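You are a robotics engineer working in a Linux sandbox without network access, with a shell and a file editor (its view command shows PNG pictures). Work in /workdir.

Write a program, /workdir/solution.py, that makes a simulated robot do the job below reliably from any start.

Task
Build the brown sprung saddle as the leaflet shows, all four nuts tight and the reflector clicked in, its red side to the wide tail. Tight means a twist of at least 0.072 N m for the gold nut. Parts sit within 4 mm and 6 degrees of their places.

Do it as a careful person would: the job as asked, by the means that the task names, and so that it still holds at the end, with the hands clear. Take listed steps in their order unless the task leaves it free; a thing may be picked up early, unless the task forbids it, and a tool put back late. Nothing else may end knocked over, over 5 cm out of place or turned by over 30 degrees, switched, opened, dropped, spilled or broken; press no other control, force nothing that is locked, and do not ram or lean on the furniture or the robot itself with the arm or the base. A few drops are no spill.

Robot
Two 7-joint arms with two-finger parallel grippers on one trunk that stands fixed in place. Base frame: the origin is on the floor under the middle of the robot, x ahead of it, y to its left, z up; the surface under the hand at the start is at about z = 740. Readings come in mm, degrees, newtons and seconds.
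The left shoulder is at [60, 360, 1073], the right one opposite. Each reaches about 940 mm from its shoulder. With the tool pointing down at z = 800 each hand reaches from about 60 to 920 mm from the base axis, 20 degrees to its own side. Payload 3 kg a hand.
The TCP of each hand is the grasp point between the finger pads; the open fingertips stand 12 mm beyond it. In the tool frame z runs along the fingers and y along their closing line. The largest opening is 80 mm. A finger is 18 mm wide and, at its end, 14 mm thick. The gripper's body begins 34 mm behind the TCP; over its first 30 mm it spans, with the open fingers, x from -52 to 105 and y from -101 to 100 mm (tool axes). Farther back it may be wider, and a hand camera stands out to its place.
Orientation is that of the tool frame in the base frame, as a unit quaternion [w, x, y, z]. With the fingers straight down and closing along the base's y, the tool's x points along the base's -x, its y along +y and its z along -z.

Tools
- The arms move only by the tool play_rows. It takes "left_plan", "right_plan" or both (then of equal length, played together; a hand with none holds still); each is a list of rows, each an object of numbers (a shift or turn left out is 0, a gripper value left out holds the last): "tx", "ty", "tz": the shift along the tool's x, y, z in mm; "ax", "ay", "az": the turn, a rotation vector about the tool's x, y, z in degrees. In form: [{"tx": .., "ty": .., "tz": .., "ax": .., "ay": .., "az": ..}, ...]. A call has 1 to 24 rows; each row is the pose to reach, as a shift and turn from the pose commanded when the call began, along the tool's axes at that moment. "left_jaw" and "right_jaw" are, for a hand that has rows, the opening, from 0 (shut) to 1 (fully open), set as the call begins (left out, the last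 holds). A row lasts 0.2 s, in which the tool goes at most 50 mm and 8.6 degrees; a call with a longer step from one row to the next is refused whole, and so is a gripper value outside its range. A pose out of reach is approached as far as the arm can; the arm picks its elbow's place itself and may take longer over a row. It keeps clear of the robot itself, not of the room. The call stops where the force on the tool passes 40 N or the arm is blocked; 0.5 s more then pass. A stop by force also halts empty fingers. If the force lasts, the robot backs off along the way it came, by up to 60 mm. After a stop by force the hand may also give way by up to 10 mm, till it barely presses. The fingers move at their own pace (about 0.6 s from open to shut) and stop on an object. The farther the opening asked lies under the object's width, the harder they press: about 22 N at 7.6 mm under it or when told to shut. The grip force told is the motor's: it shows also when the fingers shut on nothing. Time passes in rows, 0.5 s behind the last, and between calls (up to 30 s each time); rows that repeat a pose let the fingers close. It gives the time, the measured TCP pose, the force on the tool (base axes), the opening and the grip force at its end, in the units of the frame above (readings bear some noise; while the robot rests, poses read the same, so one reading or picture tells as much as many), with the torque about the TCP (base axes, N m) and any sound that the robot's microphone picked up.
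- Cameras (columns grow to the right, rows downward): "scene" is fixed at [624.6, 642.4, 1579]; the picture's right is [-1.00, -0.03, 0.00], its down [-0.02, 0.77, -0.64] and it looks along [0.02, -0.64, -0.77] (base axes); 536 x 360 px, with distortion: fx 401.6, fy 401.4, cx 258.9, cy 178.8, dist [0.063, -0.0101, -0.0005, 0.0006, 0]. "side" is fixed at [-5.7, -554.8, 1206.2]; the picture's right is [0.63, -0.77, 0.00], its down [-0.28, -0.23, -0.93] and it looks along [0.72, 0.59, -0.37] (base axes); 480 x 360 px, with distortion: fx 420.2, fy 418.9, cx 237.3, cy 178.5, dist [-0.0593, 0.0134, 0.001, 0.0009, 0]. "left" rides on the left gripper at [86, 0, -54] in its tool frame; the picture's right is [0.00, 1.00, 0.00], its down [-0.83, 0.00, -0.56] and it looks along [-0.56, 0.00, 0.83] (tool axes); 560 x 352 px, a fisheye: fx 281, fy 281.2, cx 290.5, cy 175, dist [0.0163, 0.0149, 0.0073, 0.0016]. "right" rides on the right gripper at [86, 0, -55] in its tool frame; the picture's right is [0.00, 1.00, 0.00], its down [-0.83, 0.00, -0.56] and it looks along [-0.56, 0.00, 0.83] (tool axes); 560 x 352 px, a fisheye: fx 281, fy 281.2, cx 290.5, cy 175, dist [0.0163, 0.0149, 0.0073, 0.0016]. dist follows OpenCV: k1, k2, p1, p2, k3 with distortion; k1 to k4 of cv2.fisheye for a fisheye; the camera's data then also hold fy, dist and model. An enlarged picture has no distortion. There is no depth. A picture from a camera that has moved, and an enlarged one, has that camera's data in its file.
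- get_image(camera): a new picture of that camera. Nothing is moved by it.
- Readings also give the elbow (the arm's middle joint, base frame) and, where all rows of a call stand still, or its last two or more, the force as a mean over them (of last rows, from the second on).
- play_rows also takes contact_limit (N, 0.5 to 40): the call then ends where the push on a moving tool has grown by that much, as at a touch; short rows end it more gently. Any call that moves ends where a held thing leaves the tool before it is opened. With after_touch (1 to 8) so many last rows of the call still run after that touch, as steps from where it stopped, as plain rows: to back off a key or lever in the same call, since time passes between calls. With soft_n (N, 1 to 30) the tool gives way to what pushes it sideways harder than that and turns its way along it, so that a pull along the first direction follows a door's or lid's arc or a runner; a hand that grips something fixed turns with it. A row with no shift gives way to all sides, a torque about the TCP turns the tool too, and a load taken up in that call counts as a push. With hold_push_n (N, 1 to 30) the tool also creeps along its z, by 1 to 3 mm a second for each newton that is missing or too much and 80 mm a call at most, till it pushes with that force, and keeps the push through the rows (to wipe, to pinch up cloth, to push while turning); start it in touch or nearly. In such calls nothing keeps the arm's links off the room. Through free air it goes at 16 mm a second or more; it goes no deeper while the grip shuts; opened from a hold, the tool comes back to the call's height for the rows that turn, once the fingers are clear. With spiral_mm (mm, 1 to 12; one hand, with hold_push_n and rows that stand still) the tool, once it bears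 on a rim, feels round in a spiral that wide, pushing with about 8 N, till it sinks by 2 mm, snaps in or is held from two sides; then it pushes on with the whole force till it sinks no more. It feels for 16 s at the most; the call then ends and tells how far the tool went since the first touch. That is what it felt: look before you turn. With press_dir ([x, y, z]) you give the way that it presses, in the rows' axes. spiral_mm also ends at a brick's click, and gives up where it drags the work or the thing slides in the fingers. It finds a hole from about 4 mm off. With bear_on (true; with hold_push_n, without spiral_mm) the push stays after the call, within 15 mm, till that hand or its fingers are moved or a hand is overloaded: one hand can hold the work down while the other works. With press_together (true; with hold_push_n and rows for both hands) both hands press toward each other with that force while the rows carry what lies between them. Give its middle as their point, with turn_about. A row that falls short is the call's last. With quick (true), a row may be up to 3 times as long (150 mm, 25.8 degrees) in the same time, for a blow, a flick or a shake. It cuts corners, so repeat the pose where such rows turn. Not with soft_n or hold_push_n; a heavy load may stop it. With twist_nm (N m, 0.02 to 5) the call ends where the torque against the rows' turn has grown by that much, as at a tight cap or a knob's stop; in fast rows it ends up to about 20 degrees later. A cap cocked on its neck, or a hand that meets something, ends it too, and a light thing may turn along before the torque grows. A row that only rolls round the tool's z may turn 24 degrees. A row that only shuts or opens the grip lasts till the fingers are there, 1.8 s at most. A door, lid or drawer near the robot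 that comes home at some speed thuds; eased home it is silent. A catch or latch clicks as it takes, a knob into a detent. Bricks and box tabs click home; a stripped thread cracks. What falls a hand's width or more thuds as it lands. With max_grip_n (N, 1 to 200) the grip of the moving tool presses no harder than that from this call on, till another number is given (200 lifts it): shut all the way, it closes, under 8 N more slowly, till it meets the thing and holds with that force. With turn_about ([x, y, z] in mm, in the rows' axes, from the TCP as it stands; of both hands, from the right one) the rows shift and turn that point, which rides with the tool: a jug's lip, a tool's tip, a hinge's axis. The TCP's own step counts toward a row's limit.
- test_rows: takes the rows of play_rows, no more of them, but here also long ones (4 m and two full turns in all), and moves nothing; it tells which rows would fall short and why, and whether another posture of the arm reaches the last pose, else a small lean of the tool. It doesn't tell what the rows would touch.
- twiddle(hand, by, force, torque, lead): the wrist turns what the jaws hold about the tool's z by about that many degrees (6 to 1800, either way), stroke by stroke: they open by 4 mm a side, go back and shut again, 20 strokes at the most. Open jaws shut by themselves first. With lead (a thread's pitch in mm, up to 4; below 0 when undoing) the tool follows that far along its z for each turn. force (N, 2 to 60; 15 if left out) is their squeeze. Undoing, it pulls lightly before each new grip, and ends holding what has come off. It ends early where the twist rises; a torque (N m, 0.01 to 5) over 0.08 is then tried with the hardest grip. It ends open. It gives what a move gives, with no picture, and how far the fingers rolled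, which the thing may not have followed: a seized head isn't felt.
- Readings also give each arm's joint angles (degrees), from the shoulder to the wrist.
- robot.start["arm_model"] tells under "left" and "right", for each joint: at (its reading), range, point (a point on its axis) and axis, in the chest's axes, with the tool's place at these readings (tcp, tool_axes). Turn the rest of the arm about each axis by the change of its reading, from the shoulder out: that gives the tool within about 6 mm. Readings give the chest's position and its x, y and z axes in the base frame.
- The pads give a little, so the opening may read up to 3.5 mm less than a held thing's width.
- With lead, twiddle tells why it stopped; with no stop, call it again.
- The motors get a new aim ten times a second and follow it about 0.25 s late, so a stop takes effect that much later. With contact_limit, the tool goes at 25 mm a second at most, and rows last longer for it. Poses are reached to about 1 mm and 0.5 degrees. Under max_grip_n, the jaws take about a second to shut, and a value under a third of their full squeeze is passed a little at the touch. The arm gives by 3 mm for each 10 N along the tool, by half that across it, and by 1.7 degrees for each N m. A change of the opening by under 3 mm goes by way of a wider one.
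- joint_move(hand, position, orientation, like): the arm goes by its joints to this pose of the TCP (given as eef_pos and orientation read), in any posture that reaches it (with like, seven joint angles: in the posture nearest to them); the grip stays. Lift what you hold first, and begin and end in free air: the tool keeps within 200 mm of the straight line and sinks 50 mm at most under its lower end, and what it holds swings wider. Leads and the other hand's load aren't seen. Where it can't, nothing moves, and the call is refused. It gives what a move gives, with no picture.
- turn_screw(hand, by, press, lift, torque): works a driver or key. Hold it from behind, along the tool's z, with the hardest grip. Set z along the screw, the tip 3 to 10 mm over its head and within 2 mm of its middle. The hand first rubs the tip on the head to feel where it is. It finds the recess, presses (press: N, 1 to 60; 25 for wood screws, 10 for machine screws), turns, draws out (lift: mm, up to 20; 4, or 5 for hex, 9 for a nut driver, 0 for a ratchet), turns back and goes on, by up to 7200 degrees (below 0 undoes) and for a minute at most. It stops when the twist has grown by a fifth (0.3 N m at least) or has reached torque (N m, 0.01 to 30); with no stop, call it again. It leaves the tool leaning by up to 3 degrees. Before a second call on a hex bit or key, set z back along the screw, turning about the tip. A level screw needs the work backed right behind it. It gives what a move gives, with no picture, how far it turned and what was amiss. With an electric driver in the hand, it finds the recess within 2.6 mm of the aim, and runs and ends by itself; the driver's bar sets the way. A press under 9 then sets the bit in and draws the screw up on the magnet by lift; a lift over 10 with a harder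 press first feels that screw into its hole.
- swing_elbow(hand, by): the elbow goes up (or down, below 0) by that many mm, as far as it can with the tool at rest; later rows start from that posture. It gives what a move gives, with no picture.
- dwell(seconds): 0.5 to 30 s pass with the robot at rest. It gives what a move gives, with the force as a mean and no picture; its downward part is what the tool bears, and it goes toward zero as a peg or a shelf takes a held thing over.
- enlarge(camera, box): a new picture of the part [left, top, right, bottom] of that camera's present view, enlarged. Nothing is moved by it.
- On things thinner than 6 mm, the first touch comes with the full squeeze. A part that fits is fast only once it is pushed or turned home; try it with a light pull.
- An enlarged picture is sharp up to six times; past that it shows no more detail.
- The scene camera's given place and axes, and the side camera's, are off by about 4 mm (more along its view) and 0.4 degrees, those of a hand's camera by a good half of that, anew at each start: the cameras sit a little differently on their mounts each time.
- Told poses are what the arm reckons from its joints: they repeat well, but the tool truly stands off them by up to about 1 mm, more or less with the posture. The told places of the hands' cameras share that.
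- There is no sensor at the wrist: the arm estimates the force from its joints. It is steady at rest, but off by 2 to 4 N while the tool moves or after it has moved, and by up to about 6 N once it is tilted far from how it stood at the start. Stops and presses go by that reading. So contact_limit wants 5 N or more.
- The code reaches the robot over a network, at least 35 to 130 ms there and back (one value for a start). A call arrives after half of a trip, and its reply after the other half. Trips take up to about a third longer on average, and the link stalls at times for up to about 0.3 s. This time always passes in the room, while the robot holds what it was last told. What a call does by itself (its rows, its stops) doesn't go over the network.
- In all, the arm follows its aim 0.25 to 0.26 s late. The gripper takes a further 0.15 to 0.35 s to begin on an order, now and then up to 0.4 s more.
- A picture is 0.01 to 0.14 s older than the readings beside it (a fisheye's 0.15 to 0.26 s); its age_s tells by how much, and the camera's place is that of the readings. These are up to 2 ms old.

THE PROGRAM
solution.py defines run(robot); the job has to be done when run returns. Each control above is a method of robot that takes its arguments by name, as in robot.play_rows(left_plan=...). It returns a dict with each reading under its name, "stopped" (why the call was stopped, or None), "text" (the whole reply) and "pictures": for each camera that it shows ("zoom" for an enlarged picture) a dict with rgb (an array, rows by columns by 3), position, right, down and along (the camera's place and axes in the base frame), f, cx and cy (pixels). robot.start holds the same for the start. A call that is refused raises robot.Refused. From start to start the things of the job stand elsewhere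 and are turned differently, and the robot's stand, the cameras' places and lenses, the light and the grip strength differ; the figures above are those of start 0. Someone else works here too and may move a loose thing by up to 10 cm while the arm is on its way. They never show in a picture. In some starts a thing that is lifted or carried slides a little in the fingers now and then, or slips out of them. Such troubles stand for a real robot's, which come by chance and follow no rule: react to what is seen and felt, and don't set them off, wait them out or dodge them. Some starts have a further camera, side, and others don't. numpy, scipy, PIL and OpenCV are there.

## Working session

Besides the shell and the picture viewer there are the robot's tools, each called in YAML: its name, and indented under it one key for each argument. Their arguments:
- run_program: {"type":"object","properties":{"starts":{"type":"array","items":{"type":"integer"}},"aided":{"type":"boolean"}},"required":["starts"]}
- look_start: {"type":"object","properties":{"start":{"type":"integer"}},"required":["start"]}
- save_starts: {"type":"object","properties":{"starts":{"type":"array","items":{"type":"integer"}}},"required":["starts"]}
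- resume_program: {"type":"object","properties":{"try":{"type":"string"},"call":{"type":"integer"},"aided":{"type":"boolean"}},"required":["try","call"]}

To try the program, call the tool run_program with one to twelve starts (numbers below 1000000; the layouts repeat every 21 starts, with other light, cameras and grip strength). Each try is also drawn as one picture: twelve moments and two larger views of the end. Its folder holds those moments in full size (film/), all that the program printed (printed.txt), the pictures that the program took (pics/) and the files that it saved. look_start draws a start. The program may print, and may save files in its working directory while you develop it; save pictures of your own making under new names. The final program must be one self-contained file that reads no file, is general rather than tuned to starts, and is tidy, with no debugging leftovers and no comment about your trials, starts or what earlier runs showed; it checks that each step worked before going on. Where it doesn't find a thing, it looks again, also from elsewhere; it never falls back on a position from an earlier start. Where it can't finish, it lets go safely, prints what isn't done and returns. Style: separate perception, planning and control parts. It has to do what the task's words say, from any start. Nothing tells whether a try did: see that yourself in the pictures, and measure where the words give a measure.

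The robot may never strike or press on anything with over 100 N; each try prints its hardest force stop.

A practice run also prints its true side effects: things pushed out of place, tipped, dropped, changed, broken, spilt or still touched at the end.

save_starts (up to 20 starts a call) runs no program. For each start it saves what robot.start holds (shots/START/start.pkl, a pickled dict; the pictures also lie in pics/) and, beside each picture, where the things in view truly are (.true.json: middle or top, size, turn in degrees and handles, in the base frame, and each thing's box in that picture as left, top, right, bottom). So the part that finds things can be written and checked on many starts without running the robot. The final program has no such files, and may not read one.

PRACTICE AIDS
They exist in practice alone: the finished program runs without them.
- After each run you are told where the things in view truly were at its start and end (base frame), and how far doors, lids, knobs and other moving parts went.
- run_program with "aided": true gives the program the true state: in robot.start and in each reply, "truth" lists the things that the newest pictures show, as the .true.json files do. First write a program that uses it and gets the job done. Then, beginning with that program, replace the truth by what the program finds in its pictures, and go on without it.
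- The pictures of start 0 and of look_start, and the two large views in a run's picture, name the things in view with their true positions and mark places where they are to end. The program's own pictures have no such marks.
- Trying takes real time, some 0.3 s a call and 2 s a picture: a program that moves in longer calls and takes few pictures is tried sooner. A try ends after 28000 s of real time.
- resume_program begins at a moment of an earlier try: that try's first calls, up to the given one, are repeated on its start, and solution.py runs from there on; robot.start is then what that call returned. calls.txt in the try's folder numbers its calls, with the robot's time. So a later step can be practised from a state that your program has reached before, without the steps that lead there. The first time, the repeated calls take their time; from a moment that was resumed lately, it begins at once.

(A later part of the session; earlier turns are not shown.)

run_program:
  starts: [5,3]
  aided: true

```text
start 5: the program ran to its end; ended at 1457 s after 500 calls; force stops 0; side effects: none; picture: runs/015_start5/film.png
truly, at the start (base frame, mm): wide coil spring middle [522.0, 407.0, 775.0], turned 151.0 degrees; large spring cap middle [410.0, 386.0, 758.0], turned -55.0 degrees; wide coil spring middle [480.0, 209.0, 775.0], turned -21.0 degrees; large spring cap middle [500.0, 310.0, 764.0], turned -90.0 degrees; slim coil spring middle [493.0, -292.0, 775.0], turned 36.0 degrees; small spring cap middle [358.0, 95.0, 746.0], turned -160.0 degrees; slim coil spring middle [490.0, -100.0, 775.0], turned 163.0 degrees; small spring cap middle [618.0, -254.0, 758.0], turned 105.0 degrees; rail frame middle [615.0, 295.0, 770.0], turned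 -90.0 degrees; gold nut middle [550.0, -140.0, 768.0], turned -90.0 degrees; gold nut middle [550.0, -195.0, 768.0], turned -73.0 degrees; gold nut middle [602.0, -140.0, 768.0], turned -56.0 degrees; gold nut middle [602.0, -195.0, 768.0], turned -39.0 degrees; tail reflector middle [410.0, -130.0, 772.0], turned 15.0 degrees; brown saddle middle [540.0, 50.0, 825.0], turned -90.0 degrees; saddle work board middle [540.0, 50.0, 777.0], turned -90.0 degrees
truly, at the end (base frame, mm): wide coil spring middle [442.0, -240.0, 775.0], turned 155.0 degrees; large spring cap middle [410.0, 386.0, 758.0], turned -55.0 degrees; wide coil spring middle [481.0, 105.0, 853.0], turned -16.0 degrees; large spring cap middle [500.0, 310.0, 764.0], turned -90.0 degrees; slim coil spring middle [493.0, -292.0, 775.0], turned 36.0 degrees; small spring cap middle [358.0, 95.0, 746.0], turned -160.0 degrees; slim coil spring middle [490.0, -100.0, 775.0], turned 163.0 degrees; small spring cap middle [618.0, -254.0, 758.0], turned 105.0 degrees; rail frame middle [615.0, 295.0, 770.0], turned -90.0 degrees; gold nut middle [550.0, -140.0, 768.0], turned -90.0 degrees; gold nut middle [550.0, -195.0, 768.0], turned -73.0 degrees; gold nut middle [602.0, -140.0, 768.0], turned -56.0 degrees; gold nut middle [602.0, -195.0, 768.0], turned -39.0 degrees; tail reflector middle [410.0, -130.0, 772.0], turned 15.0 degrees
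[29] wide spring: it is no longer where it was
[39] wide spring: it is no longer where it was
[46] wide spring: it is no longer where it was
[91] wide spring: it does not sit on its seat
[154] wide spring: none is to be found where a hand can take it
[209] wide spring: none is to be found where a hand can take it
[260] wide spring: none is to be found where a hand can take it
[316] wide spring: none is to be found where a hand can take it
[363] wide spring: none is to be found where a hand can take it
[414] wide spring: none is to be found where a hand can take it
[494] wide spring: it cannot be lined up with its seat
[500] Not done: wide spring, slim spring, slim spring, large cap, large cap, small cap, small cap, rail frame, nut, nut, nut, nut, reflector
calls 500 time 1457.3

start 3: the program ran to its end; ended at 536 s after 256 calls; force stops 0; side effects: none; picture: runs/015_start3/film.png
truly, at the start (base frame, mm): wide coil spring middle [596.0, 111.0, 775.0], turned 96.0 degrees; large spring cap middle [566.0, 276.0, 758.0], turned 77.0 degrees; wide coil spring middle [508.0, 180.0, 763.0], turned -161.0 degrees; large spring cap middle [650.0, 260.0, 758.0], turned -74.0 degrees; slim coil spring middle [567.0, -283.0, 775.0], turned 2.0 degrees; small spring cap middle [649.0, -218.0, 760.0], turned -103.0 degrees; slim coil spring middle [545.0, -337.0, 775.0], turned 149.0 degrees; small spring cap middle [808.0, -238.0, 762.0], turned -62.0 degrees; rail frame middle [765.0, 195.0, 770.0], turned -90.0 degrees; gold nut middle [700.0, -240.0, 768.0], turned -90.0 degrees; gold nut middle [700.0, -295.0, 768.0], turned -73.0 degrees; gold nut middle [752.0, -240.0, 768.0], turned -56.0 degrees; gold nut middle [752.0, -295.0,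 768.0], turned -39.0 degrees; tail reflector middle [757.0, -377.0, 772.0], turned 131.0 degrees; brown saddle middle [690.0, -50.0, 825.0], turned -90.0 degrees; saddle work board middle [690.0, -50.0, 777.0], turned -90.0 degrees
truly, at the end (base frame, mm): wide coil spring middle [596.0, 111.0, 775.0], turned 96.0 degrees; large spring cap middle [566.0, 276.0, 758.0], turned 77.0 degrees; wide coil spring middle [670.0, -352.0, 775.0], turned -161.0 degrees; large spring cap middle [650.0, 260.0, 758.0], turned -74.0 degrees; slim coil spring middle [567.0, -283.0, 775.0], turned 2.0 degrees; small spring cap middle [649.0, -217.0, 760.0], turned -102.0 degrees; slim coil spring middle [545.0, -337.0, 775.0], turned 149.0 degrees; small spring cap middle [808.0, -238.0, 762.0], turned -62.0 degrees; rail frame middle [765.0, 195.0, 770.0], turned -90.0 degrees; gold nut middle [700.0, -240.0, 768.0], turned -90.0 degrees; gold nut middle [700.0, -295.0, 768.0], turned -73.0 degrees; gold nut middle [752.0, -240.0, 768.0], turned -56.0 degrees; gold nut middle [752.0, -295.0, 768.0], turned -39.0 degrees; tail reflector middle [757.0, -377.0, 772.0], turned 131.0 degrees
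[65] wide spring: it does not go down onto its seat
[88] wide spring: it cannot be lined up with its seat
[111] wide spring: it cannot be lined up with its seat
[134] wide spring: it cannot be lined up with its seat
[165] wide spring: it cannot be lined up with its seat
[204] wide spring: it cannot be lined up with its seat
[227] wide spring: it cannot be lined up with its seat
[250] wide spring: it cannot be lined up with its seat
[256] Not done: wide spring, wide spring, slim spring, slim spring, large cap, large cap, small cap, small cap, rail frame, nut, nut, nut, nut, reflector
calls 256 time 535.5
```

```bash
cd /workdir; wc -l src/*.py dev/*.py; ls runs | tail; cat runs/015_start5/dev.txt | cut -c1-220 | head -150
```

```text
    81 src/00_head.py
   142 src/10_model.py
   257 src/12_things.py
   208 src/20_view.py
   103 src/24_scene.py
   211 src/26_find.py
   304 src/30_plan.py
   114 src/40_arm.py
   121 src/42_crew.py
   253 src/44_job.py
   111 dev/base.py
    13 dev/build.py
    12 dev/chk.py
    59 dev/collect.py
     7 dev/data.py
    80 dev/dims.py
    63 dev/dims2.py
    28 dev/fing.py
    33 dev/fix.py
    39 dev/frozen.py
    32 dev/hard.py
    22 dev/helpers.py
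    31 dev/leaf.py
    34 dev/lib.py
    43 dev/mech.py
    22 dev/mech2.py
    37 dev/mech3.py
    55 dev/mech4.py
    42 dev/mech5.py
    16 dev/mont.py
    67 dev/plantest.py
    98 dev/post.py
    27 dev/spr.py
     6 dev/sub.py
    17 dev/tri.py
    25 dev/tri1.py
  2813 total
007_start2
008_start5
009_start5
010_start5
011_start5
012_start5
013_start5
014_start5
015_start3
015_start5
[1 2s]     reply ["left joints allow a turn about the tool's z of: [250.0, -190.0]"] None {'left_jaw': 1.0}
[2 4s]     reply ["right joints allow a turn about the tool's z of: [190.0, -250.0]"] None {'right_jaw': 1.0}
[4 4s] #0 find_saddle/find_work 2s [538.9  45.1 825.4] [ 0.3 -0.2 -1.2]
[4 4s] #1 find_leaflet/find_work 2s [765.4  71.4 739.3] [ 0.2 -0.3 -2.2]
[5 10s]     reply ["left joints allow a turn about the tool's z of: [280.0, -160.0]"] None {'left_jaw': 1.0}
[6 10s] #2 find_mount/calibrate 0s [-1.6 -2.9 -2. ] sup 0.87
[8 13s]     reply ["left joints allow a turn about the tool's z of: [260.0, -120.0]"] None {'left_jaw': 1.0}
[10 15s]     reply ["left joints allow a turn about the tool's z of: [220.0, -100.0]"] None {'left_jaw': 1.0}
[12 17s]     reply ["left joints allow a turn about the tool's z of: [250.0, -190.0]"] None {'left_jaw': 1.0}
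[13 20s]     reply ["right joints allow a turn about the tool's z of: [140.0, -290.0]"] None {'right_jaw': 1.0}
[14 20s] #3 find_mount/calibrate 0s [ 1.5 -0.5 -0.6] sup 0.87
[16 22s]     reply ["right joints allow a turn about the tool's z of: [100.0, -240.0]"] None {'right_jaw': 1.0}
[18 24s]     reply ["right joints allow a turn about the tool's z of: [100.0, -230.0]"] None {'right_jaw': 1.0}
[20 26s]     reply ["right joints allow a turn about the tool's z of: [80.0, -280.0]"] None {'right_jaw': 1.0}
[22 28s]     reply ["right joints allow a turn about the tool's z of: [70.0, -280.0]"] None {'right_jaw': 1.0}
[23 28s] #4 fit_saddle/find_work 1s moved [1.5 5.2 4.7] 1.2 sup 0.53 n 1312 err [0.4 0.3 0. ] yaw 0.0/0.0
[23 28s] #5 spot_parts/_chart 40s 
        small cap [ 618.8 -254.8  757.3] tilt 2 sup 0.63 err [ 0.8 -0.8 -0.7] truetilt 0
        small cap [359.1  94.7 745.2] tilt 4 sup 0.60 err [ 1.1 -0.3 -0.8] truetilt 0
        small cap [725.5 506.9 752.5] tilt 152 sup 0.37 err [367.5 411.9   6.5] truetilt 0
        large cap [500.8 309.4 764.3] tilt 6 sup 0.65 err [ 0.8 -0.6  0.3] truetilt 0
        large cap [771.9 505.8 739.6] tilt 28 sup 0.38 err [271.9 195.8 -24.4] truetilt 0
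        large cap [411.  385.1 758. ] tilt 3 sup 0.70 err [ 1.  -0.9 -0. ] truetilt 0
        large cap [686.9 511.2 746. ] tilt 11 sup 0.26 err [186.9 201.2 -18. ] truetilt 0
        rail frame [617.5 294.5 764. ] tilt 0 sup 0.78 err [-0.1 -0.5 -0. ] truetilt 0 dyaw -0
        slim spring [490.1 -99.9 777. ] tilt 1 sup 0.29 err [0.1 0.1 2. ] truetilt 0
        wide spring [522.1 406.7 774.9] tilt 1 sup 0.16 err [ 0.1 -0.3 -0.1] truetilt 0
        wide spring [ 496.  -294.5  775.9] tilt 4 sup 0.13 err [  16.  -503.5    0.9] truetilt 0
        wide spring [480.1 209.3 776.5] tilt 1 sup 0.30 err [0.1 0.3 1.5] truetilt 0
        nut [ 549.4 -140.   765.4] tilt 167 sup 0.52 err [-0.6  0.  -2.6] truetilt 0 dyaw 3
        nut [ 550.4 -194.5  765.7] tilt 5 sup 0.48 err [ 0.4  0.5 -2.3] truetilt 0 dyaw -16
        nut [750.2 482.8 740.5] tilt 20 sup 0.21 err [148.2 622.8 -27.5] truetilt 0 dyaw 29
        nut [ 599.  -139.2  768. ] tilt 173 sup 0.50 err [-3.   0.8 -0. ] truetilt 0 dyaw -11
        nut [ 599.2 -193.3  768. ] tilt 175 sup 0.50 err [-2.8  1.7  0. ] truetilt 0 dyaw 19
        nut [811.4 512.  733.4] tilt 176 sup 0.34 err [209.4 652.  -34.6] truetilt 0 dyaw -14
        nut [802.2 502.4 746.7] tilt 6 sup 0.35 err [200.2 642.4 -21.3] truetilt 0 dyaw -17
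        nut [787.4 495.1 750.9] tilt 25 sup 0.38 err [185.4 635.1 -17.1] truetilt 0 dyaw -23
        reflector [455.1 -50.3 770.5] tilt 10 sup 0.28 err [45.1 79.7 -1.5] truetilt 0 dyaw 135
        reflector [503.5 -62.7 774.6] tilt 5 sup 0.27 err [93.5 67.3  2.6] truetilt 0 dyaw 160
        reflector [ 413.  -142.3  773.6] tilt 1 sup 0.40 err [  3.  -12.3   1.6] truetilt 0 dyaw 179
        reflector [571.5 -54.8 780.7] tilt 6 sup 0.29 err [161.5  75.2   8.7] truetilt 0 dyaw -178
[23 28s] ========= wide spring [-60.  55.  23.]
[23 28s] #6 plan_pick/planned 1s [522.1 406.7 774.9] cost 1.8 left lean 1 turn -1 str 384 griplean 0 skew 0 spare False
[23 28s] #7 plan_pick/planned 1s [ 496.  -294.5  775.9] cost 0.5 right lean 4 turn 53 str 370 griplean 0 skew 0 spare False
[23 28s] #8 plan_pick/planned 1s [480.1 209.3 776.5] cost 3.1 right lean 10 turn 109 str 647 griplean 10 skew 0 spare False
[24 61s]     reply ["right joints allow a turn about the tool's z of: [70.0, -310.0]"] None {'right_jaw': 1.0}
[26 63s]     reply ["right joints allow a turn about the tool's z of: [50.0, -300.0]"] None {'right_jaw': 1.0}
[27 63s] #9 fit_part/inspect 0s wide spring [480.1 209.7 775.6] tilt 1 sup 0.42 err [0.1 0.7 0.6] truetilt 0 moved [ 0.   0.4 -0.9]
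[27 63s] #10 spot_parts/inspect 4s 
        wide spring [480.  209.8 775.4] tilt 1 sup 0.43 err [0.  0.8 0.4] truetilt 0
        reflector [552.  254.5 777.8] tilt 13 sup 0.43 err [142.  384.5   5.8] truetilt 0 dyaw 94
[27 63s] #11 plan_pick/planned 1s [480.  209.8 775.4] cost 3.0 right lean 11 turn 71 str 662 griplean 10 skew 0 spare False
[28 71s]     reply ["right joints allow a turn about the tool's z of: [140.0, -210.0]"] None {'right_jaw': 1.0}
[29 71s] #12 fit_part/pick_up 0s wide spring [479.5 210.  775.4] tilt 1 sup 0.20 err [-0.5  1.   0.4] truetilt 0 moved [-0.5  0.2  0. ]
[29 71s] PRINT wide spring: it is no longer where it was
[29 71s] #13 plan_pick/planned 1s [522.1 406.7 774.9] cost 1.8 left lean 1 turn -1 str 384 griplean 0 skew 0 spare False
[29 71s] #14 plan_pick/planned 1s [ 496.  -294.5  775.9] cost 0.2 right lean 4 turn 53 str 370 griplean 0 skew 0 spare False
[29 71s] #15 plan_pick/planned 1s [480.  209.8 775.4] cost 2.1 right lean 11 turn 71 str 662 griplean 10 skew 0 spare False
[30 79s]     reply ["right joints allow a turn about the tool's z of: [190.0, -140.0]"] None {'right_jaw': 1.0}
[32 81s]     reply ["right joints allow a turn about the tool's z of: [190.0, -140.0]"] None {'right_jaw': 1.0}
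[33 81s] #16 fit_part/inspect 0s wide spring [ 496.1 -292.9  775.6] tilt 4 sup 0.15 err [  16.1 -501.9    0.6] truetilt 0 moved [ 0.1  1.6 -0.3]
[33 81s] #17 spot_parts/inspect 5s 
        slim spring [ 491.9 -290.4  774.9] tilt 1 sup 0.38 err [-1.1  1.6 -0.1] truetilt 0
        reflector [ 543.6 -316.8  759.7] tilt 18 sup 0.30 err [ 133.6 -186.8  -12.3] truetilt 0 dyaw 165
        reflector [ 504.  -316.7  759.4] tilt 18 sup 0.28 err [  94.  -186.7  -12.6] truetilt 0 dyaw 165
[33 81s] #18 plan_pick/planned 1s [522.1 406.7 774.9] cost 1.8 left lean 1 turn -1 str 384 griplean 0 skew 0 spare False
[33 81s] #19 plan_pick/planned 1s [480.  209.8 775.4] cost 2.2 right lean 11 turn 71 str 662 griplean 10 skew 0 spare False
[34 93s]     reply ["right joints allow a turn about the tool's z of: [70.0, -310.0]"] None {'right_jaw': 1.0}
[36 95s]     reply ["right joints allow a turn about the tool's z of: [40.0, -300.0]"] None {'right_jaw': 1.0}
[37 95s] #20 fit_part/inspect 0s wide spring [480.3 209.8 774.9] tilt 1 sup 0.43 err [ 0.3  0.8 -0.1] truetilt 0 moved [ 0.3  0.  -0.5]
[37 95s] #21 spot_parts/inspect 4s 
        reflector [551.4 255.9 777.9] tilt 13 sup 0.44 err [141.4 385.9   5.9] truetilt 0 dyaw 95
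        wide spring [480.3 209.8 774.9] tilt 1 sup 0.43 err [ 0.3  0.8 -0.1] truetilt 0
[37 95s] #22 plan_pick/planned 1s [480.3 209.8 774.9] cost 3.0 right lean 11 turn 69 str 662 griplean 10 skew 0 spare False
[38 103s]     reply ["right joints allow a turn about the tool's z of: [130.0, -220.0]"] None {'right_jaw': 1.0}
[39 103s] #23 fit_part/pick_up 0s wide spring [480.4 209.8 774.9] tilt 1 sup 0.20 err [ 0.4  0.8 -0.1] truetilt 0 moved [ 0.1 -0.   0. ]
[39 103s] PRINT wide spring: it is no longer where it was
[39 103s] #24 plan_pick/planned 1s [522.1 406.7 774.9] cost 1.8 left lean 1 turn -1 str 384 griplean 0 skew 0 spare False
[39 103s] #25 plan_pick/planned 1s [480.3 209.8 774.9] cost 2.1 right lean 11 turn 69 str 662 griplean 10 skew 0 spare False
[40 109s]     reply ["right joints allow a turn about the tool's z of: [40.0, -300.0]"] None {'right_jaw': 1.0}
[42 111s]     reply ["right joints allow a turn about the tool's z of: [70.0, -310.0]"] None {'right_jaw': 1.0}
[43 111s] #26 fit_part/inspect 0s wide spring [480.3 209.7 775.2] tilt 1 sup 0.44 err [0.3 0.7 0.2] truetilt 0 moved [-0.  -0.1  0.3]
[43 111s] #27 spot_parts/inspect 3s 
        reflector [551.2 253.8 778.8] tilt 13 sup 0.45 err [141.2 383.8   6.8] truetilt 0 dyaw 93
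        wide spring [480.3 209.7 775.2] tilt 1 sup 0.44 err [0.3 0.7 0.2] truetilt 0
[43 111s] #28 plan_pick/planned 1s [480.3 209.7 775.2] cost 3.4 right lean 10 turn 108 str 649 griplean 10 skew 0 spare False
[44 120s]     reply ["right joints allow a turn about the tool's z of: [190.0, -180.0]"] None {'right_jaw': 1.0}
[45 121s]     reply ["right joints allow a turn about the tool's z of: [190.0, -180.0]"] None {'right_jaw': 1.0}
[46 121s] #29 fit_part/pick_up 0s wide spring [479.1 210.3 775.2] tilt 1 sup 0.21 err [-0.9  1.3  0.2] truetilt 0 moved [-1.2  0.6  0. ]
[46 121s] PRINT wide spring: it is no longer where it was
[46 121s] #30 plan_pick/planned 1s [522.1 406.7 774.9] cost 1.8 left lean 1 turn -1 str 384 griplean 0 skew 0 spare False
[46 121s] #31 plan_pick/planned 1s [480.3 209.7 775.2] cost 2.2 right lean 10 turn 108 str 649 griplean 10 skew 0 spare False
[47 127s]     reply ["right joints allow a turn about the tool's z of: [300.0, -70.0]"] None {'right_jaw': 1.0}
[49 129s]     reply ["right joints allow a turn about the tool's z of: [310.0, -70.0]"] None {'right_jaw': 1.0}
[50 129s] #32 fit_part/inspect 0s wide spring [478.4 209.3 775.5] tilt 0 sup 0.49 err [-1.6  0.3  0.5] truetilt 0 moved [-1.9 -0.4  0.4]
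[50 129s] #33 spot_parts/inspect 4s 
        wide spring [478.3 209.3 775.9] tilt 0 sup 0.49 err [-1.7  0.3  0.9] truetilt 0
[50 129s] #34 plan_pick/planned 0s [478.3 209.3 775.9] cost 2.9 right lean 10 turn 135 str 629 griplean 10 skew 0 spare False
[51 139s]     reply ["right joints allow a turn about the tool's z of: [220.0, -160.0]"] None {'right_jaw': 1.0}
[52 139s] #35 fit_part/pick_up 0s wide spring [478.4 210.1 776. ] tilt 0 sup 0.35 err [-1.6  1.1  1. ] truetilt 0 moved [0.1 0.9 0. ]
[53 140s]     reply ["right joints allow a turn about the tool's z of: [220.0, -160.0]"] None {'right_jaw': 0.6849999999999999}
[54 142s]     reply ["right joints allow a turn about the tool's z of: [220.0, -160.0]"] None {'contact_limit': 12}
[54 142s]    ease True short [-0.3  0.4 -0.3] F [1.5, -0.7, 2.6] w 54.9
[55 144s]     reply ["right joints allow a turn about the tool's z of: [220.0, -160.0]"] None {'right_jaw': 0.0}
[55 144s]    jaws 42.0 grip 38.1 F [1.0, -0.1, 1.3] off [-0.2  0.  -0.4]
[56 145s]     reply ["right joints allow a turn about the tool's z of: [220.0, -160.0]"] None {}
[57 149s]     reply ["right joints allow a turn about the tool's z of: [200.0, -150.0]"] None {}
[59 150s]     reply ["right joints allow a turn about the tool's z of: [200.0, -150.0]"] None {}
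[60 150s] #36 fit_held/line_up 1s moved [-3.9  0.1  0.7] axis [-0.1  4.8 -0. ] wide spring [460.6  88.4 932.6] tilt 5 sup 0.38 err [-4.4  4.4 -1.4] truetilt 0
[60 150s] #37 fit_saddle/line_up 0s moved [-1.4  0.3 -0.1] -0.2 sup 0.56 n 427 err [-1.   0.5 -0.1] yaw -0.2/0.0
[61 152s]     reply ["right joints allow a turn about the tool's z of: [200.0, -150.0]"] None {}
[62 156s]     reply ["right joints allow a turn about the tool's z of: [240.0, -150.0]", "stopped in row 17 (right hand): the force on the tool changed by as much as was asked; the commanded pose now lies on the row's li
[62 156s]    ease False short [-1.2  1.8  3.7] F [-2.2, 0.3, 2.4] w 42.0
[63 158s]     reply ["right joints allow a turn about the tool's z of: [240.0, -150.0]"] None {'right_jaw': 0.6625}
[64 159s]     reply ["right joints allow a turn about the tool's z of: [200.0, -150.0]"] None {}
[65 161s]     reply ["right joints allow a turn about the tool's z of: [200.0, -150.0]"] None {'right_jaw': 1.0}
[66 161s] #38 fit_part/confirm 0s wide spring [478.5 106.7 852.6] tilt 0 sup 0.23 err [-2.5  1.7 -0.4] truetilt 0 moved [ 0.6 -0.7 -1.6]
[66 161s] ========= wide spring [-60. -55.  23.]
[66 161s] #39 plan_pick/planned 0s [522.1 406.7 774.9] cost 1.8 left lean 1 turn -1 str 384 griplean 0 skew 0 spare False
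[67 166s]     reply ["right joints allow a turn about the tool's z of: [190.0, -250.0]"] None {'right_jaw': 1.0}
[68 169s]     reply ["left joints allow a turn about the tool's z of: [200.0, -130.0]"] None {'left_jaw': 1.0}
[70 171s]     reply ["left joints allow a turn about the tool's z of: [210.0, -120.0]"] None {'left_jaw': 1.0}
[71 171s] #40 fit_part/inspect 0s wide spring [521.6 407.8 775. ] tilt 1 sup 0.32 err [-0.4  0.8 -0. ] truetilt 0 moved [-0.5  1.1  0.1]
[71 171s] #41 spot_parts/inspect 5s 
        reflector [563.  338.5 775.9] tilt 1 sup 0.37 err [153.  468.5   3.9] truetilt 0 dyaw -57
        wide spring [521.6 407.8 775. ] tilt 1 sup 0.32 err [-0.4  0.8 -0. ] truetilt 0
[71 171s] #42 plan_pick/planned 1s [521.6 407.8 775. ] cost 0.1 left lean 1 turn 2 str 386 griplean 0 skew 0 spare False
[72 178s]     reply ["left joints allow a turn about the tool's z of: [250.0, -170.0]"] None {'left_jaw': 1.0}
[73 178s] #43 fit_part/pick_up 0s wide spring [521.4 407.5 775. ] tilt 1 sup 0.25 err [-0.6  0.5 -0. ] truetilt 0 moved [-0.3 -0.3 -0. ]
[74 179s]     reply ["left joints allow a turn about the tool's z of: [250.0, -170.0]"] None {'left_jaw': 0.6849999999999999}
[75 181s]     reply ["left joints allow a turn about the tool's z of: [250.0, -170.0]"] None {'contact_limit': 12}
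[75 181s]    ease True short [0.6 1.1 0.5] F [1.3, -3.3, 1.2] w 54.9
[76 183s]     reply ["left joints allow a turn about the tool's z of: [250.0, -170.0]"] None {'left_jaw': 0.0}
[76 183s]    jaws 42.3 grip 38.2 F [1.6, -2.6, -0.5] off [ 0.2 -0.   0.6]
[77 184s]     reply ["left joints allow a turn about the tool's z of: [250.0, -170.0]"] None {}
[78 189s]     reply ["left joints allow a turn about the tool's z of: [280.0, -80.0]"] None {}
[80 191s]     reply ["left joints allow a turn about the tool's z of: [290.0, -70.0]"] None {}
[81 191s] #44 fit_held/line_up 1s moved [-1.8 -0.  -2. ] axis [0.1 0.  0. ] wide spring [480.5 -29.2 935.7] tilt 0 sup 0.21 err [ 1.5 -0.2  2.7] truetilt 1
[81 191s] #45 fit_saddle/line_up 0s moved [ 1.5 -0.5  0.4] 0.1 sup 0.43 n 376 err [0.5 0.  0.3] yaw -0.1/0.0
[82 192s]     reply ["left joints allow a turn about the tool's z of: [290.0, -70.0]"] None {}
[83 197s]     reply ["left joints allow a turn about the tool's z of: [290.0, -80.0]"] None {'contact_limit': 12}
[83 197s]    ease True short [1.4 0.1 4.8] F [0.8, 0.7, 9.0] w 42.3
[84 198s]     reply ["left joints allow a turn about the tool's z of: [290.0, -80.0]"] None {'left_jaw': 0.66625}
[85 200s]     reply ["left joints allow a turn about the tool's z of: [290.0, -80.0]"] None {}
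[86 201s]     reply ["left joints allow a turn about the tool's z of: [290.0, -80.0]"] None {'left_jaw': 1.0}
[87 201s] #46 fit_part/confirm 0s wide spring [481.7  -4.9 855.3] tilt 0 sup 0.09 err [1.7 0.1 2.3] truetilt 0 moved [-0.1 -0.  -0.1]
[88 203s]     reply ["left joints allow a turn about the tool's z of: [290.0, -70.0]"] None {'left_jaw': 1.0}
[90 205s]     reply ["left joints allow a turn about the tool's z of: [250.0, -80.0]"] None {'left_jaw': 1.0}
[91 205s] #47 fit_saddle/confirm 0s moved [ 0.3 -0.1 -0.6] 0.1 sup 0.52 n 525 err [ 0.8 -0.  -0.3] yaw -0.0/0.0
[91 205s] #48 fit_part/<genexpr> 0s wide spring [482.4  -5.4 857. ] tilt 2 sup 0.13 err [ 2.4 -0.4  4. ] truetilt 0 moved [ 0.7 -0.5  1.6]
```

```bash
cd /workdir; cat src/44_job.py
```

```text
class Builder(Crew):
    """Carries the leaflet's steps out."""

    def install(self, kind, seat):
        """Gets a part of this kind onto its seat, trying anew when something goes wrong; tells whether it did."""
        for _ in range(8):
            try:
                self.recover()
                part = self.scene.on(kind, seat) or self.bring(kind, seat)
                if kind is NUT:
                    self.tighten(part)
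                return True
            except (Trouble, self.robot.Refused) as trouble:
                print(f"{kind.name}: {trouble}")
                if isinstance(trouble, Slip):
                    self.scene.loose.append(self.scene.fallen(trouble.part))
        return False

    def recover(self):
        """Leaves both hands empty and clear of everything."""
        for arm in self.arms:
            self.withdraw(arm)
            if arm.held:
                self.put_down(arm, spare_places(self.scene, arm.held.kind, self.scene.relief()))

    def bring(self, kind, seat):
        for _ in range(3):
            part, pick = self.choose(kind, seat)
            self.pick_up(part, pick)
            if pick.spare is None:
                return self.set_on(pick.arm, seat)
            self.put_down(pick.arm, [pick.spare])
        raise Trouble("no grip suits its seat")

    def choose(self, kind, seat):
        """A loose part of this kind that has just been seen closely, and the way to pick it up."""
        scene, last_survey = self.scene, self.surveys + 3

        def planned(part):
            return plan_pick(self.arms, scene, part, seat, self.shunned)

        for _ in range(12):
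            picks = {part: planned(part) for part in scene.loose if part.kind is kind}
            costs = {part: pick.cost - 20 * part.support for part, pick in picks.items() if pick}
            costs.update({part: NEVER + (part.kind is not kind) for part in scene.loose
                          if part not in costs and part.kind.look == kind.look and not part.close})
            if costs:
                part = min(costs, key=costs.get)
                part = self.inspect(part, picks[part].arm if picks.get(part) else None)
                pick = part and part.kind is kind and planned(part)
                if pick:
                    return part, pick
            elif self.surveys < last_survey:
                self.survey()
            else:
                break
        raise Trouble("none is to be found where a hand can take it")

    def pick_up(self, part, pick):
        arm, kind, scene = pick.arm, part.kind, self.scene
        self.travel(arm, arm.reach.pulled_in(aloft(arm, pick.tool, scene.relief()), 716), WIDEST, rest=2)
        view = arm.look(around(pick.at[:3, 3], kind.radius + 15))
        now = fit_part(kind, pick.at, [view], scene.screens(part), (1.5, 1.5, 0.3), 1, 1.5)
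        if now.support < 0.5 * part.support:
            part.support *= 0.5
            raise Trouble("it is no longer where it was")
        tool = shifted(pick.tool, (now.at - pick.at)[:3, 3])
        arm.play([raised(tool, arm.aim[2, 3] - tool[2, 3])], pick.width + GAPE)
        if not (arm.ease(tool) or arm.ease(tool)) and arm.at[2, 3] > tool[2, 3] + 2:
            self.shunned.append(tool)
            raise Trouble("the fingers met something on their way down")
        arm.set_jaws(0)
        if not gripped(arm.width, pick.width):
            arm.set_jaws(pick.width + GAPE)
            self.shunned.append(tool)
            raise Trouble("the fingers did not close on it as they should")
        scene.loose.remove(part)
        arm.held = Part(kind, inverse(pick.grip))
        self.withdraw(arm)

    def let_go(self, arm):
        """Takes the push off the held part, opens the fingers and lifts them away; returns where the part was left."""
        at, arm.held = arm.at @ arm.held.at, None
        arm.play([raised(arm.aim, max(0.0, arm.at[2, 3] - arm.aim[2, 3]))], arm.width + GAPE - 1)
        return at

    def put_down(self, arm, places):
        """Sets the held part down at the first of the places that suits, or else as it is held."""
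        kind, relief = arm.held.kind, self.scene.relief()
        turns = ((place, plan_setting(arm, place, relief, any_turn)) for any_turn in (kind.turns, True) for place in places)
        place = next((place @ turn for place, turn in turns if turn is not None), None)
        if place is None:
            place = pose(places[0][:3, 3] if places else self.scene.fallen(Part(kind, arm.aim)).at[:3, 3],
                         (arm.aim @ arm.held.at)[:3, :3])
        tool = place @ inverse(arm.held.at)
        self.travel(arm, aloft(arm, tool, relief))
        if not arm.ease(raised(tool, -4)):
            arm.ease(raised(tool, -4))
        self.scene.loose.append(Part(kind, self.let_go(arm)))
        self.withdraw(arm)

    def line_up(self, arm, seat):
        """Looks at the held part and its seat together; returns the tool's pose that brings the one onto the other."""
        scene, kind = self.scene, arm.held.kind
        for _ in range(3):
            turn = plan_setting(arm, scene.saddle @ seat, scene.relief_for(seat), kind.turns, FIRST_STROKE if kind is NUT else 0)
            if turn is None:
                break
            planned = scene.saddle @ seat @ turn @ inverse(arm.held.at)
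            views = self.views_over(arm, planned, kind.entry + CRUISE, carry(scene.saddle, kind.landmarks(seat)))
            arm.held = fit_held(arm.held, [arm.own(view) for view in views])
            fit = fit_saddle(scene, views, 1.5, 0.7, 0.5)
            if fit.support > 0.25:
                scene.saddle = fit.at
            tool = seating_pose(arm.held, planned, scene.saddle @ seat)
            if (fit.support > 0.25 and arm.held.support > kind.doubtful and distance(tool, planned) < 6
                    and twist_between(tool, planned) < 6):
                return tool
        raise Trouble("it cannot be lined up with its seat")

    def set_on(self, arm, seat):
        """Lowers the held part onto its seat and leaves it there."""
        scene, kind = self.scene, arm.held.kind
        goal = pose((*seat[:2, 3], THREAD_START)) if kind is NUT else seat
        for _ in range(4):
            tool = self.line_up(arm, goal)
            arm.follow([raised(tool, arm.aim[2, 3] - tool[2, 3])])
            if self.lower(arm, tool):
                break
            arm.ease(raised(arm.aim, tool[2, 3] + kind.entry + 3 - arm.aim[2, 3]), 20)
            self.withdraw(arm)
        else:
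            raise Trouble("it does not go down onto its seat")
        if kind is NUT:
            return self.start_thread(arm, goal)
        part = Part(kind, inverse(scene.saddle) @ self.let_go(arm))
        scene.fitted.append(part)
        self.withdraw(arm)
        return self.confirm(arm, part, seat)

    @staticmethod
    def lower(arm, tool):
        """Presses the held part down to where the tool's pose puts it; tells whether it came there."""
        kind = arm.held.kind
        for force in kind.presses:
            arm.ease(raised(tool, -kind.overshoot), force)
            if arm.at[2, 3] - tool[2, 3] < kind.slack or "snap" in arm.heard:
                return True
        return False

    def confirm(self, arm, part, seat):
        """Makes sure that a part which has been let go sits on its seat."""
        scene, kind = self.scene, part.kind
        scene.fitted.remove(part)
        place = scene.saddle @ part.at
        arm.follow([arm.aim], WIDEST)
        seen = fit_part(kind, place, [arm.look(around(place[:3, 3], kind.radius + 15))], scene.screens(), (1, 1, 1.5), 1.5, 3)
        if not is_seated(seen, scene.saddle @ seat):
            scene.fitted.append(part)
            views = self.views_of(place[:3, 3], kind.radius + 40, arm)
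            scene.fitted.remove(part)
            scene.saddle = fit_saddle(scene, views, 1.5, 0.7, 0.5).at
            seen = max((fit_part(kind, raised(place, rise), views, scene.screens(), (2, 2, 3), 6, 10)
                        for rise in range(0, int(kind.entry) + 1, 7)), key=lambda part: part.support)
        if not is_seated(seen, scene.saddle @ seat):
            scene.loose.append(seen if seen.support > kind.doubtful else scene.fallen(seen))
            raise Trouble("it does not sit on its seat")
        part.at = seat
        scene.fitted.append(part)
        return part

    def start_thread(self, arm, goal):
        """Gives the held nut, which touches its stud, a first stroke and lets go of it."""
        scene = self.scene
        axis = arm.aim @ arm.held.at
        turn = spin(heading((inverse(scene.saddle) @ axis)[:3, 0]))
        arm.play([raised(arm.aim, -0.7)])
        turned = arm.screw(pose(axis[:3, 3]), FIRST_STROKE, 8, PITCH)
        nut = Part(NUT, goal @ turn @ screwed(turned), arm.held.support)
        self.let_go(arm)
        scene.fitted.append(nut)
        self.withdraw(arm)
        return nut

    def tighten(self, nut):
        """Runs a nut down its stud until a fresh grip can hardly turn it any more."""
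        scene = self.scene
        for _ in range(12):
            strokes = plan_strokes(self.arms, scene, nut, self.shunned)
            if strokes is None:
                raise Trouble("no hand can turn it")
            arm, place = strokes.arm, scene.saddle @ nut.at
            views = self.views_over(arm, place @ strokes.grip, 0, around(place[:3, 3], 22))
            seen = fit_part(NUT, place, views, scene.screens(nut), (1.5, 1.5, 0.8), 0.3, 6)
            if seen.support < NUT.doubtful * 2:
                scene.fitted.remove(nut)
                scene.loose.append(scene.fallen(seen))
                raise Trouble("it has not stayed on its stud")
            off = (seen.at - place)[:3, 3]
            scene.saddle = shifted(scene.saddle, off * (1, 1, 0))
            nut.at = pose(nut.at[:3, 3] + UP * off[2] * (abs(off[2]) > 1.2)) @ spin(heading((inverse(scene.saddle) @ seen.at)[:3, 0]))
            turned, stopped = self.run_strokes(nut, strokes, pose(seen.at[:3, 3]) @ spin(heading(seen.at[:3, 0])))
            if stopped and turned < 20:
                if nut.at[2, 3] < NUT_SEAT + 1.2:
                    return
                self.shunned.append(place @ strokes.grip)
        raise Trouble("it does not come tight")

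    def run_strokes(self, nut, strokes, axis):
        """One run of strokes on a nut; tells how far it turned, and whether its twist stopped the hand."""
        arm, start, turned, stopped = strokes.arm, axis @ strokes.grip, 0.0, False
        brisk = 18 if strokes.upright else 8
        arm.follow([raised(start, arm.aim[2, 3] - start[2, 3])], NUT_GAPE + 2)
        if arm.ease(start) or arm.ease(start):
            while not stopped and turned < strokes.total:
                if turned and arm.screw(axis, -strokes.sweep, brisk, opening=NUT_GAPE) != -strokes.sweep:
                    break
                arm.set_jaws(0)
                if not gripped(arm.width, NUT.widths[0]):
                    break
                left = nut.at[2, 3] - NUT_SEAT
                step, twist = (4, 0.2) if left < 0.1 else (7.5, 0.2) if left < 0.9 else (brisk, 0.35)
                got = arm.screw(axis, strokes.sweep, step, PITCH, twist_nm=twist)
                nut.at = nut.at @ screwed(got)
                turned, stopped = turned + got, got < strokes.sweep
            arm.set_jaws(NUT_GAPE)
        if not turned and not stopped:
            self.shunned.append(start)
        self.withdraw(arm)
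        return turned, stopped

    def finish(self):
        """Lets go of whatever is still held, and takes both hands clear."""
        for step in [self.recover] * (self.scene is not None) + [functools.partial(self.park, arm) for arm in self.arms]:
            try:
                step()
            except (Trouble, self.robot.Refused) as trouble:
                print(f"clearing the hands: {trouble}")


def run(robot):
    builder = Builder(robot)
    steps = [(kind, seat) for kind in KINDS for seat in kind.seats]
    try:
        builder.find_work()
        while steps and builder.install(*steps[0]):
            steps.pop(0)
    except (Trouble, robot.Refused) as trouble:
        print(trouble)
    builder.finish()
    print("Not done: " + ", ".join(kind.name for kind, _ in steps) if steps else "The saddle is built.")
```

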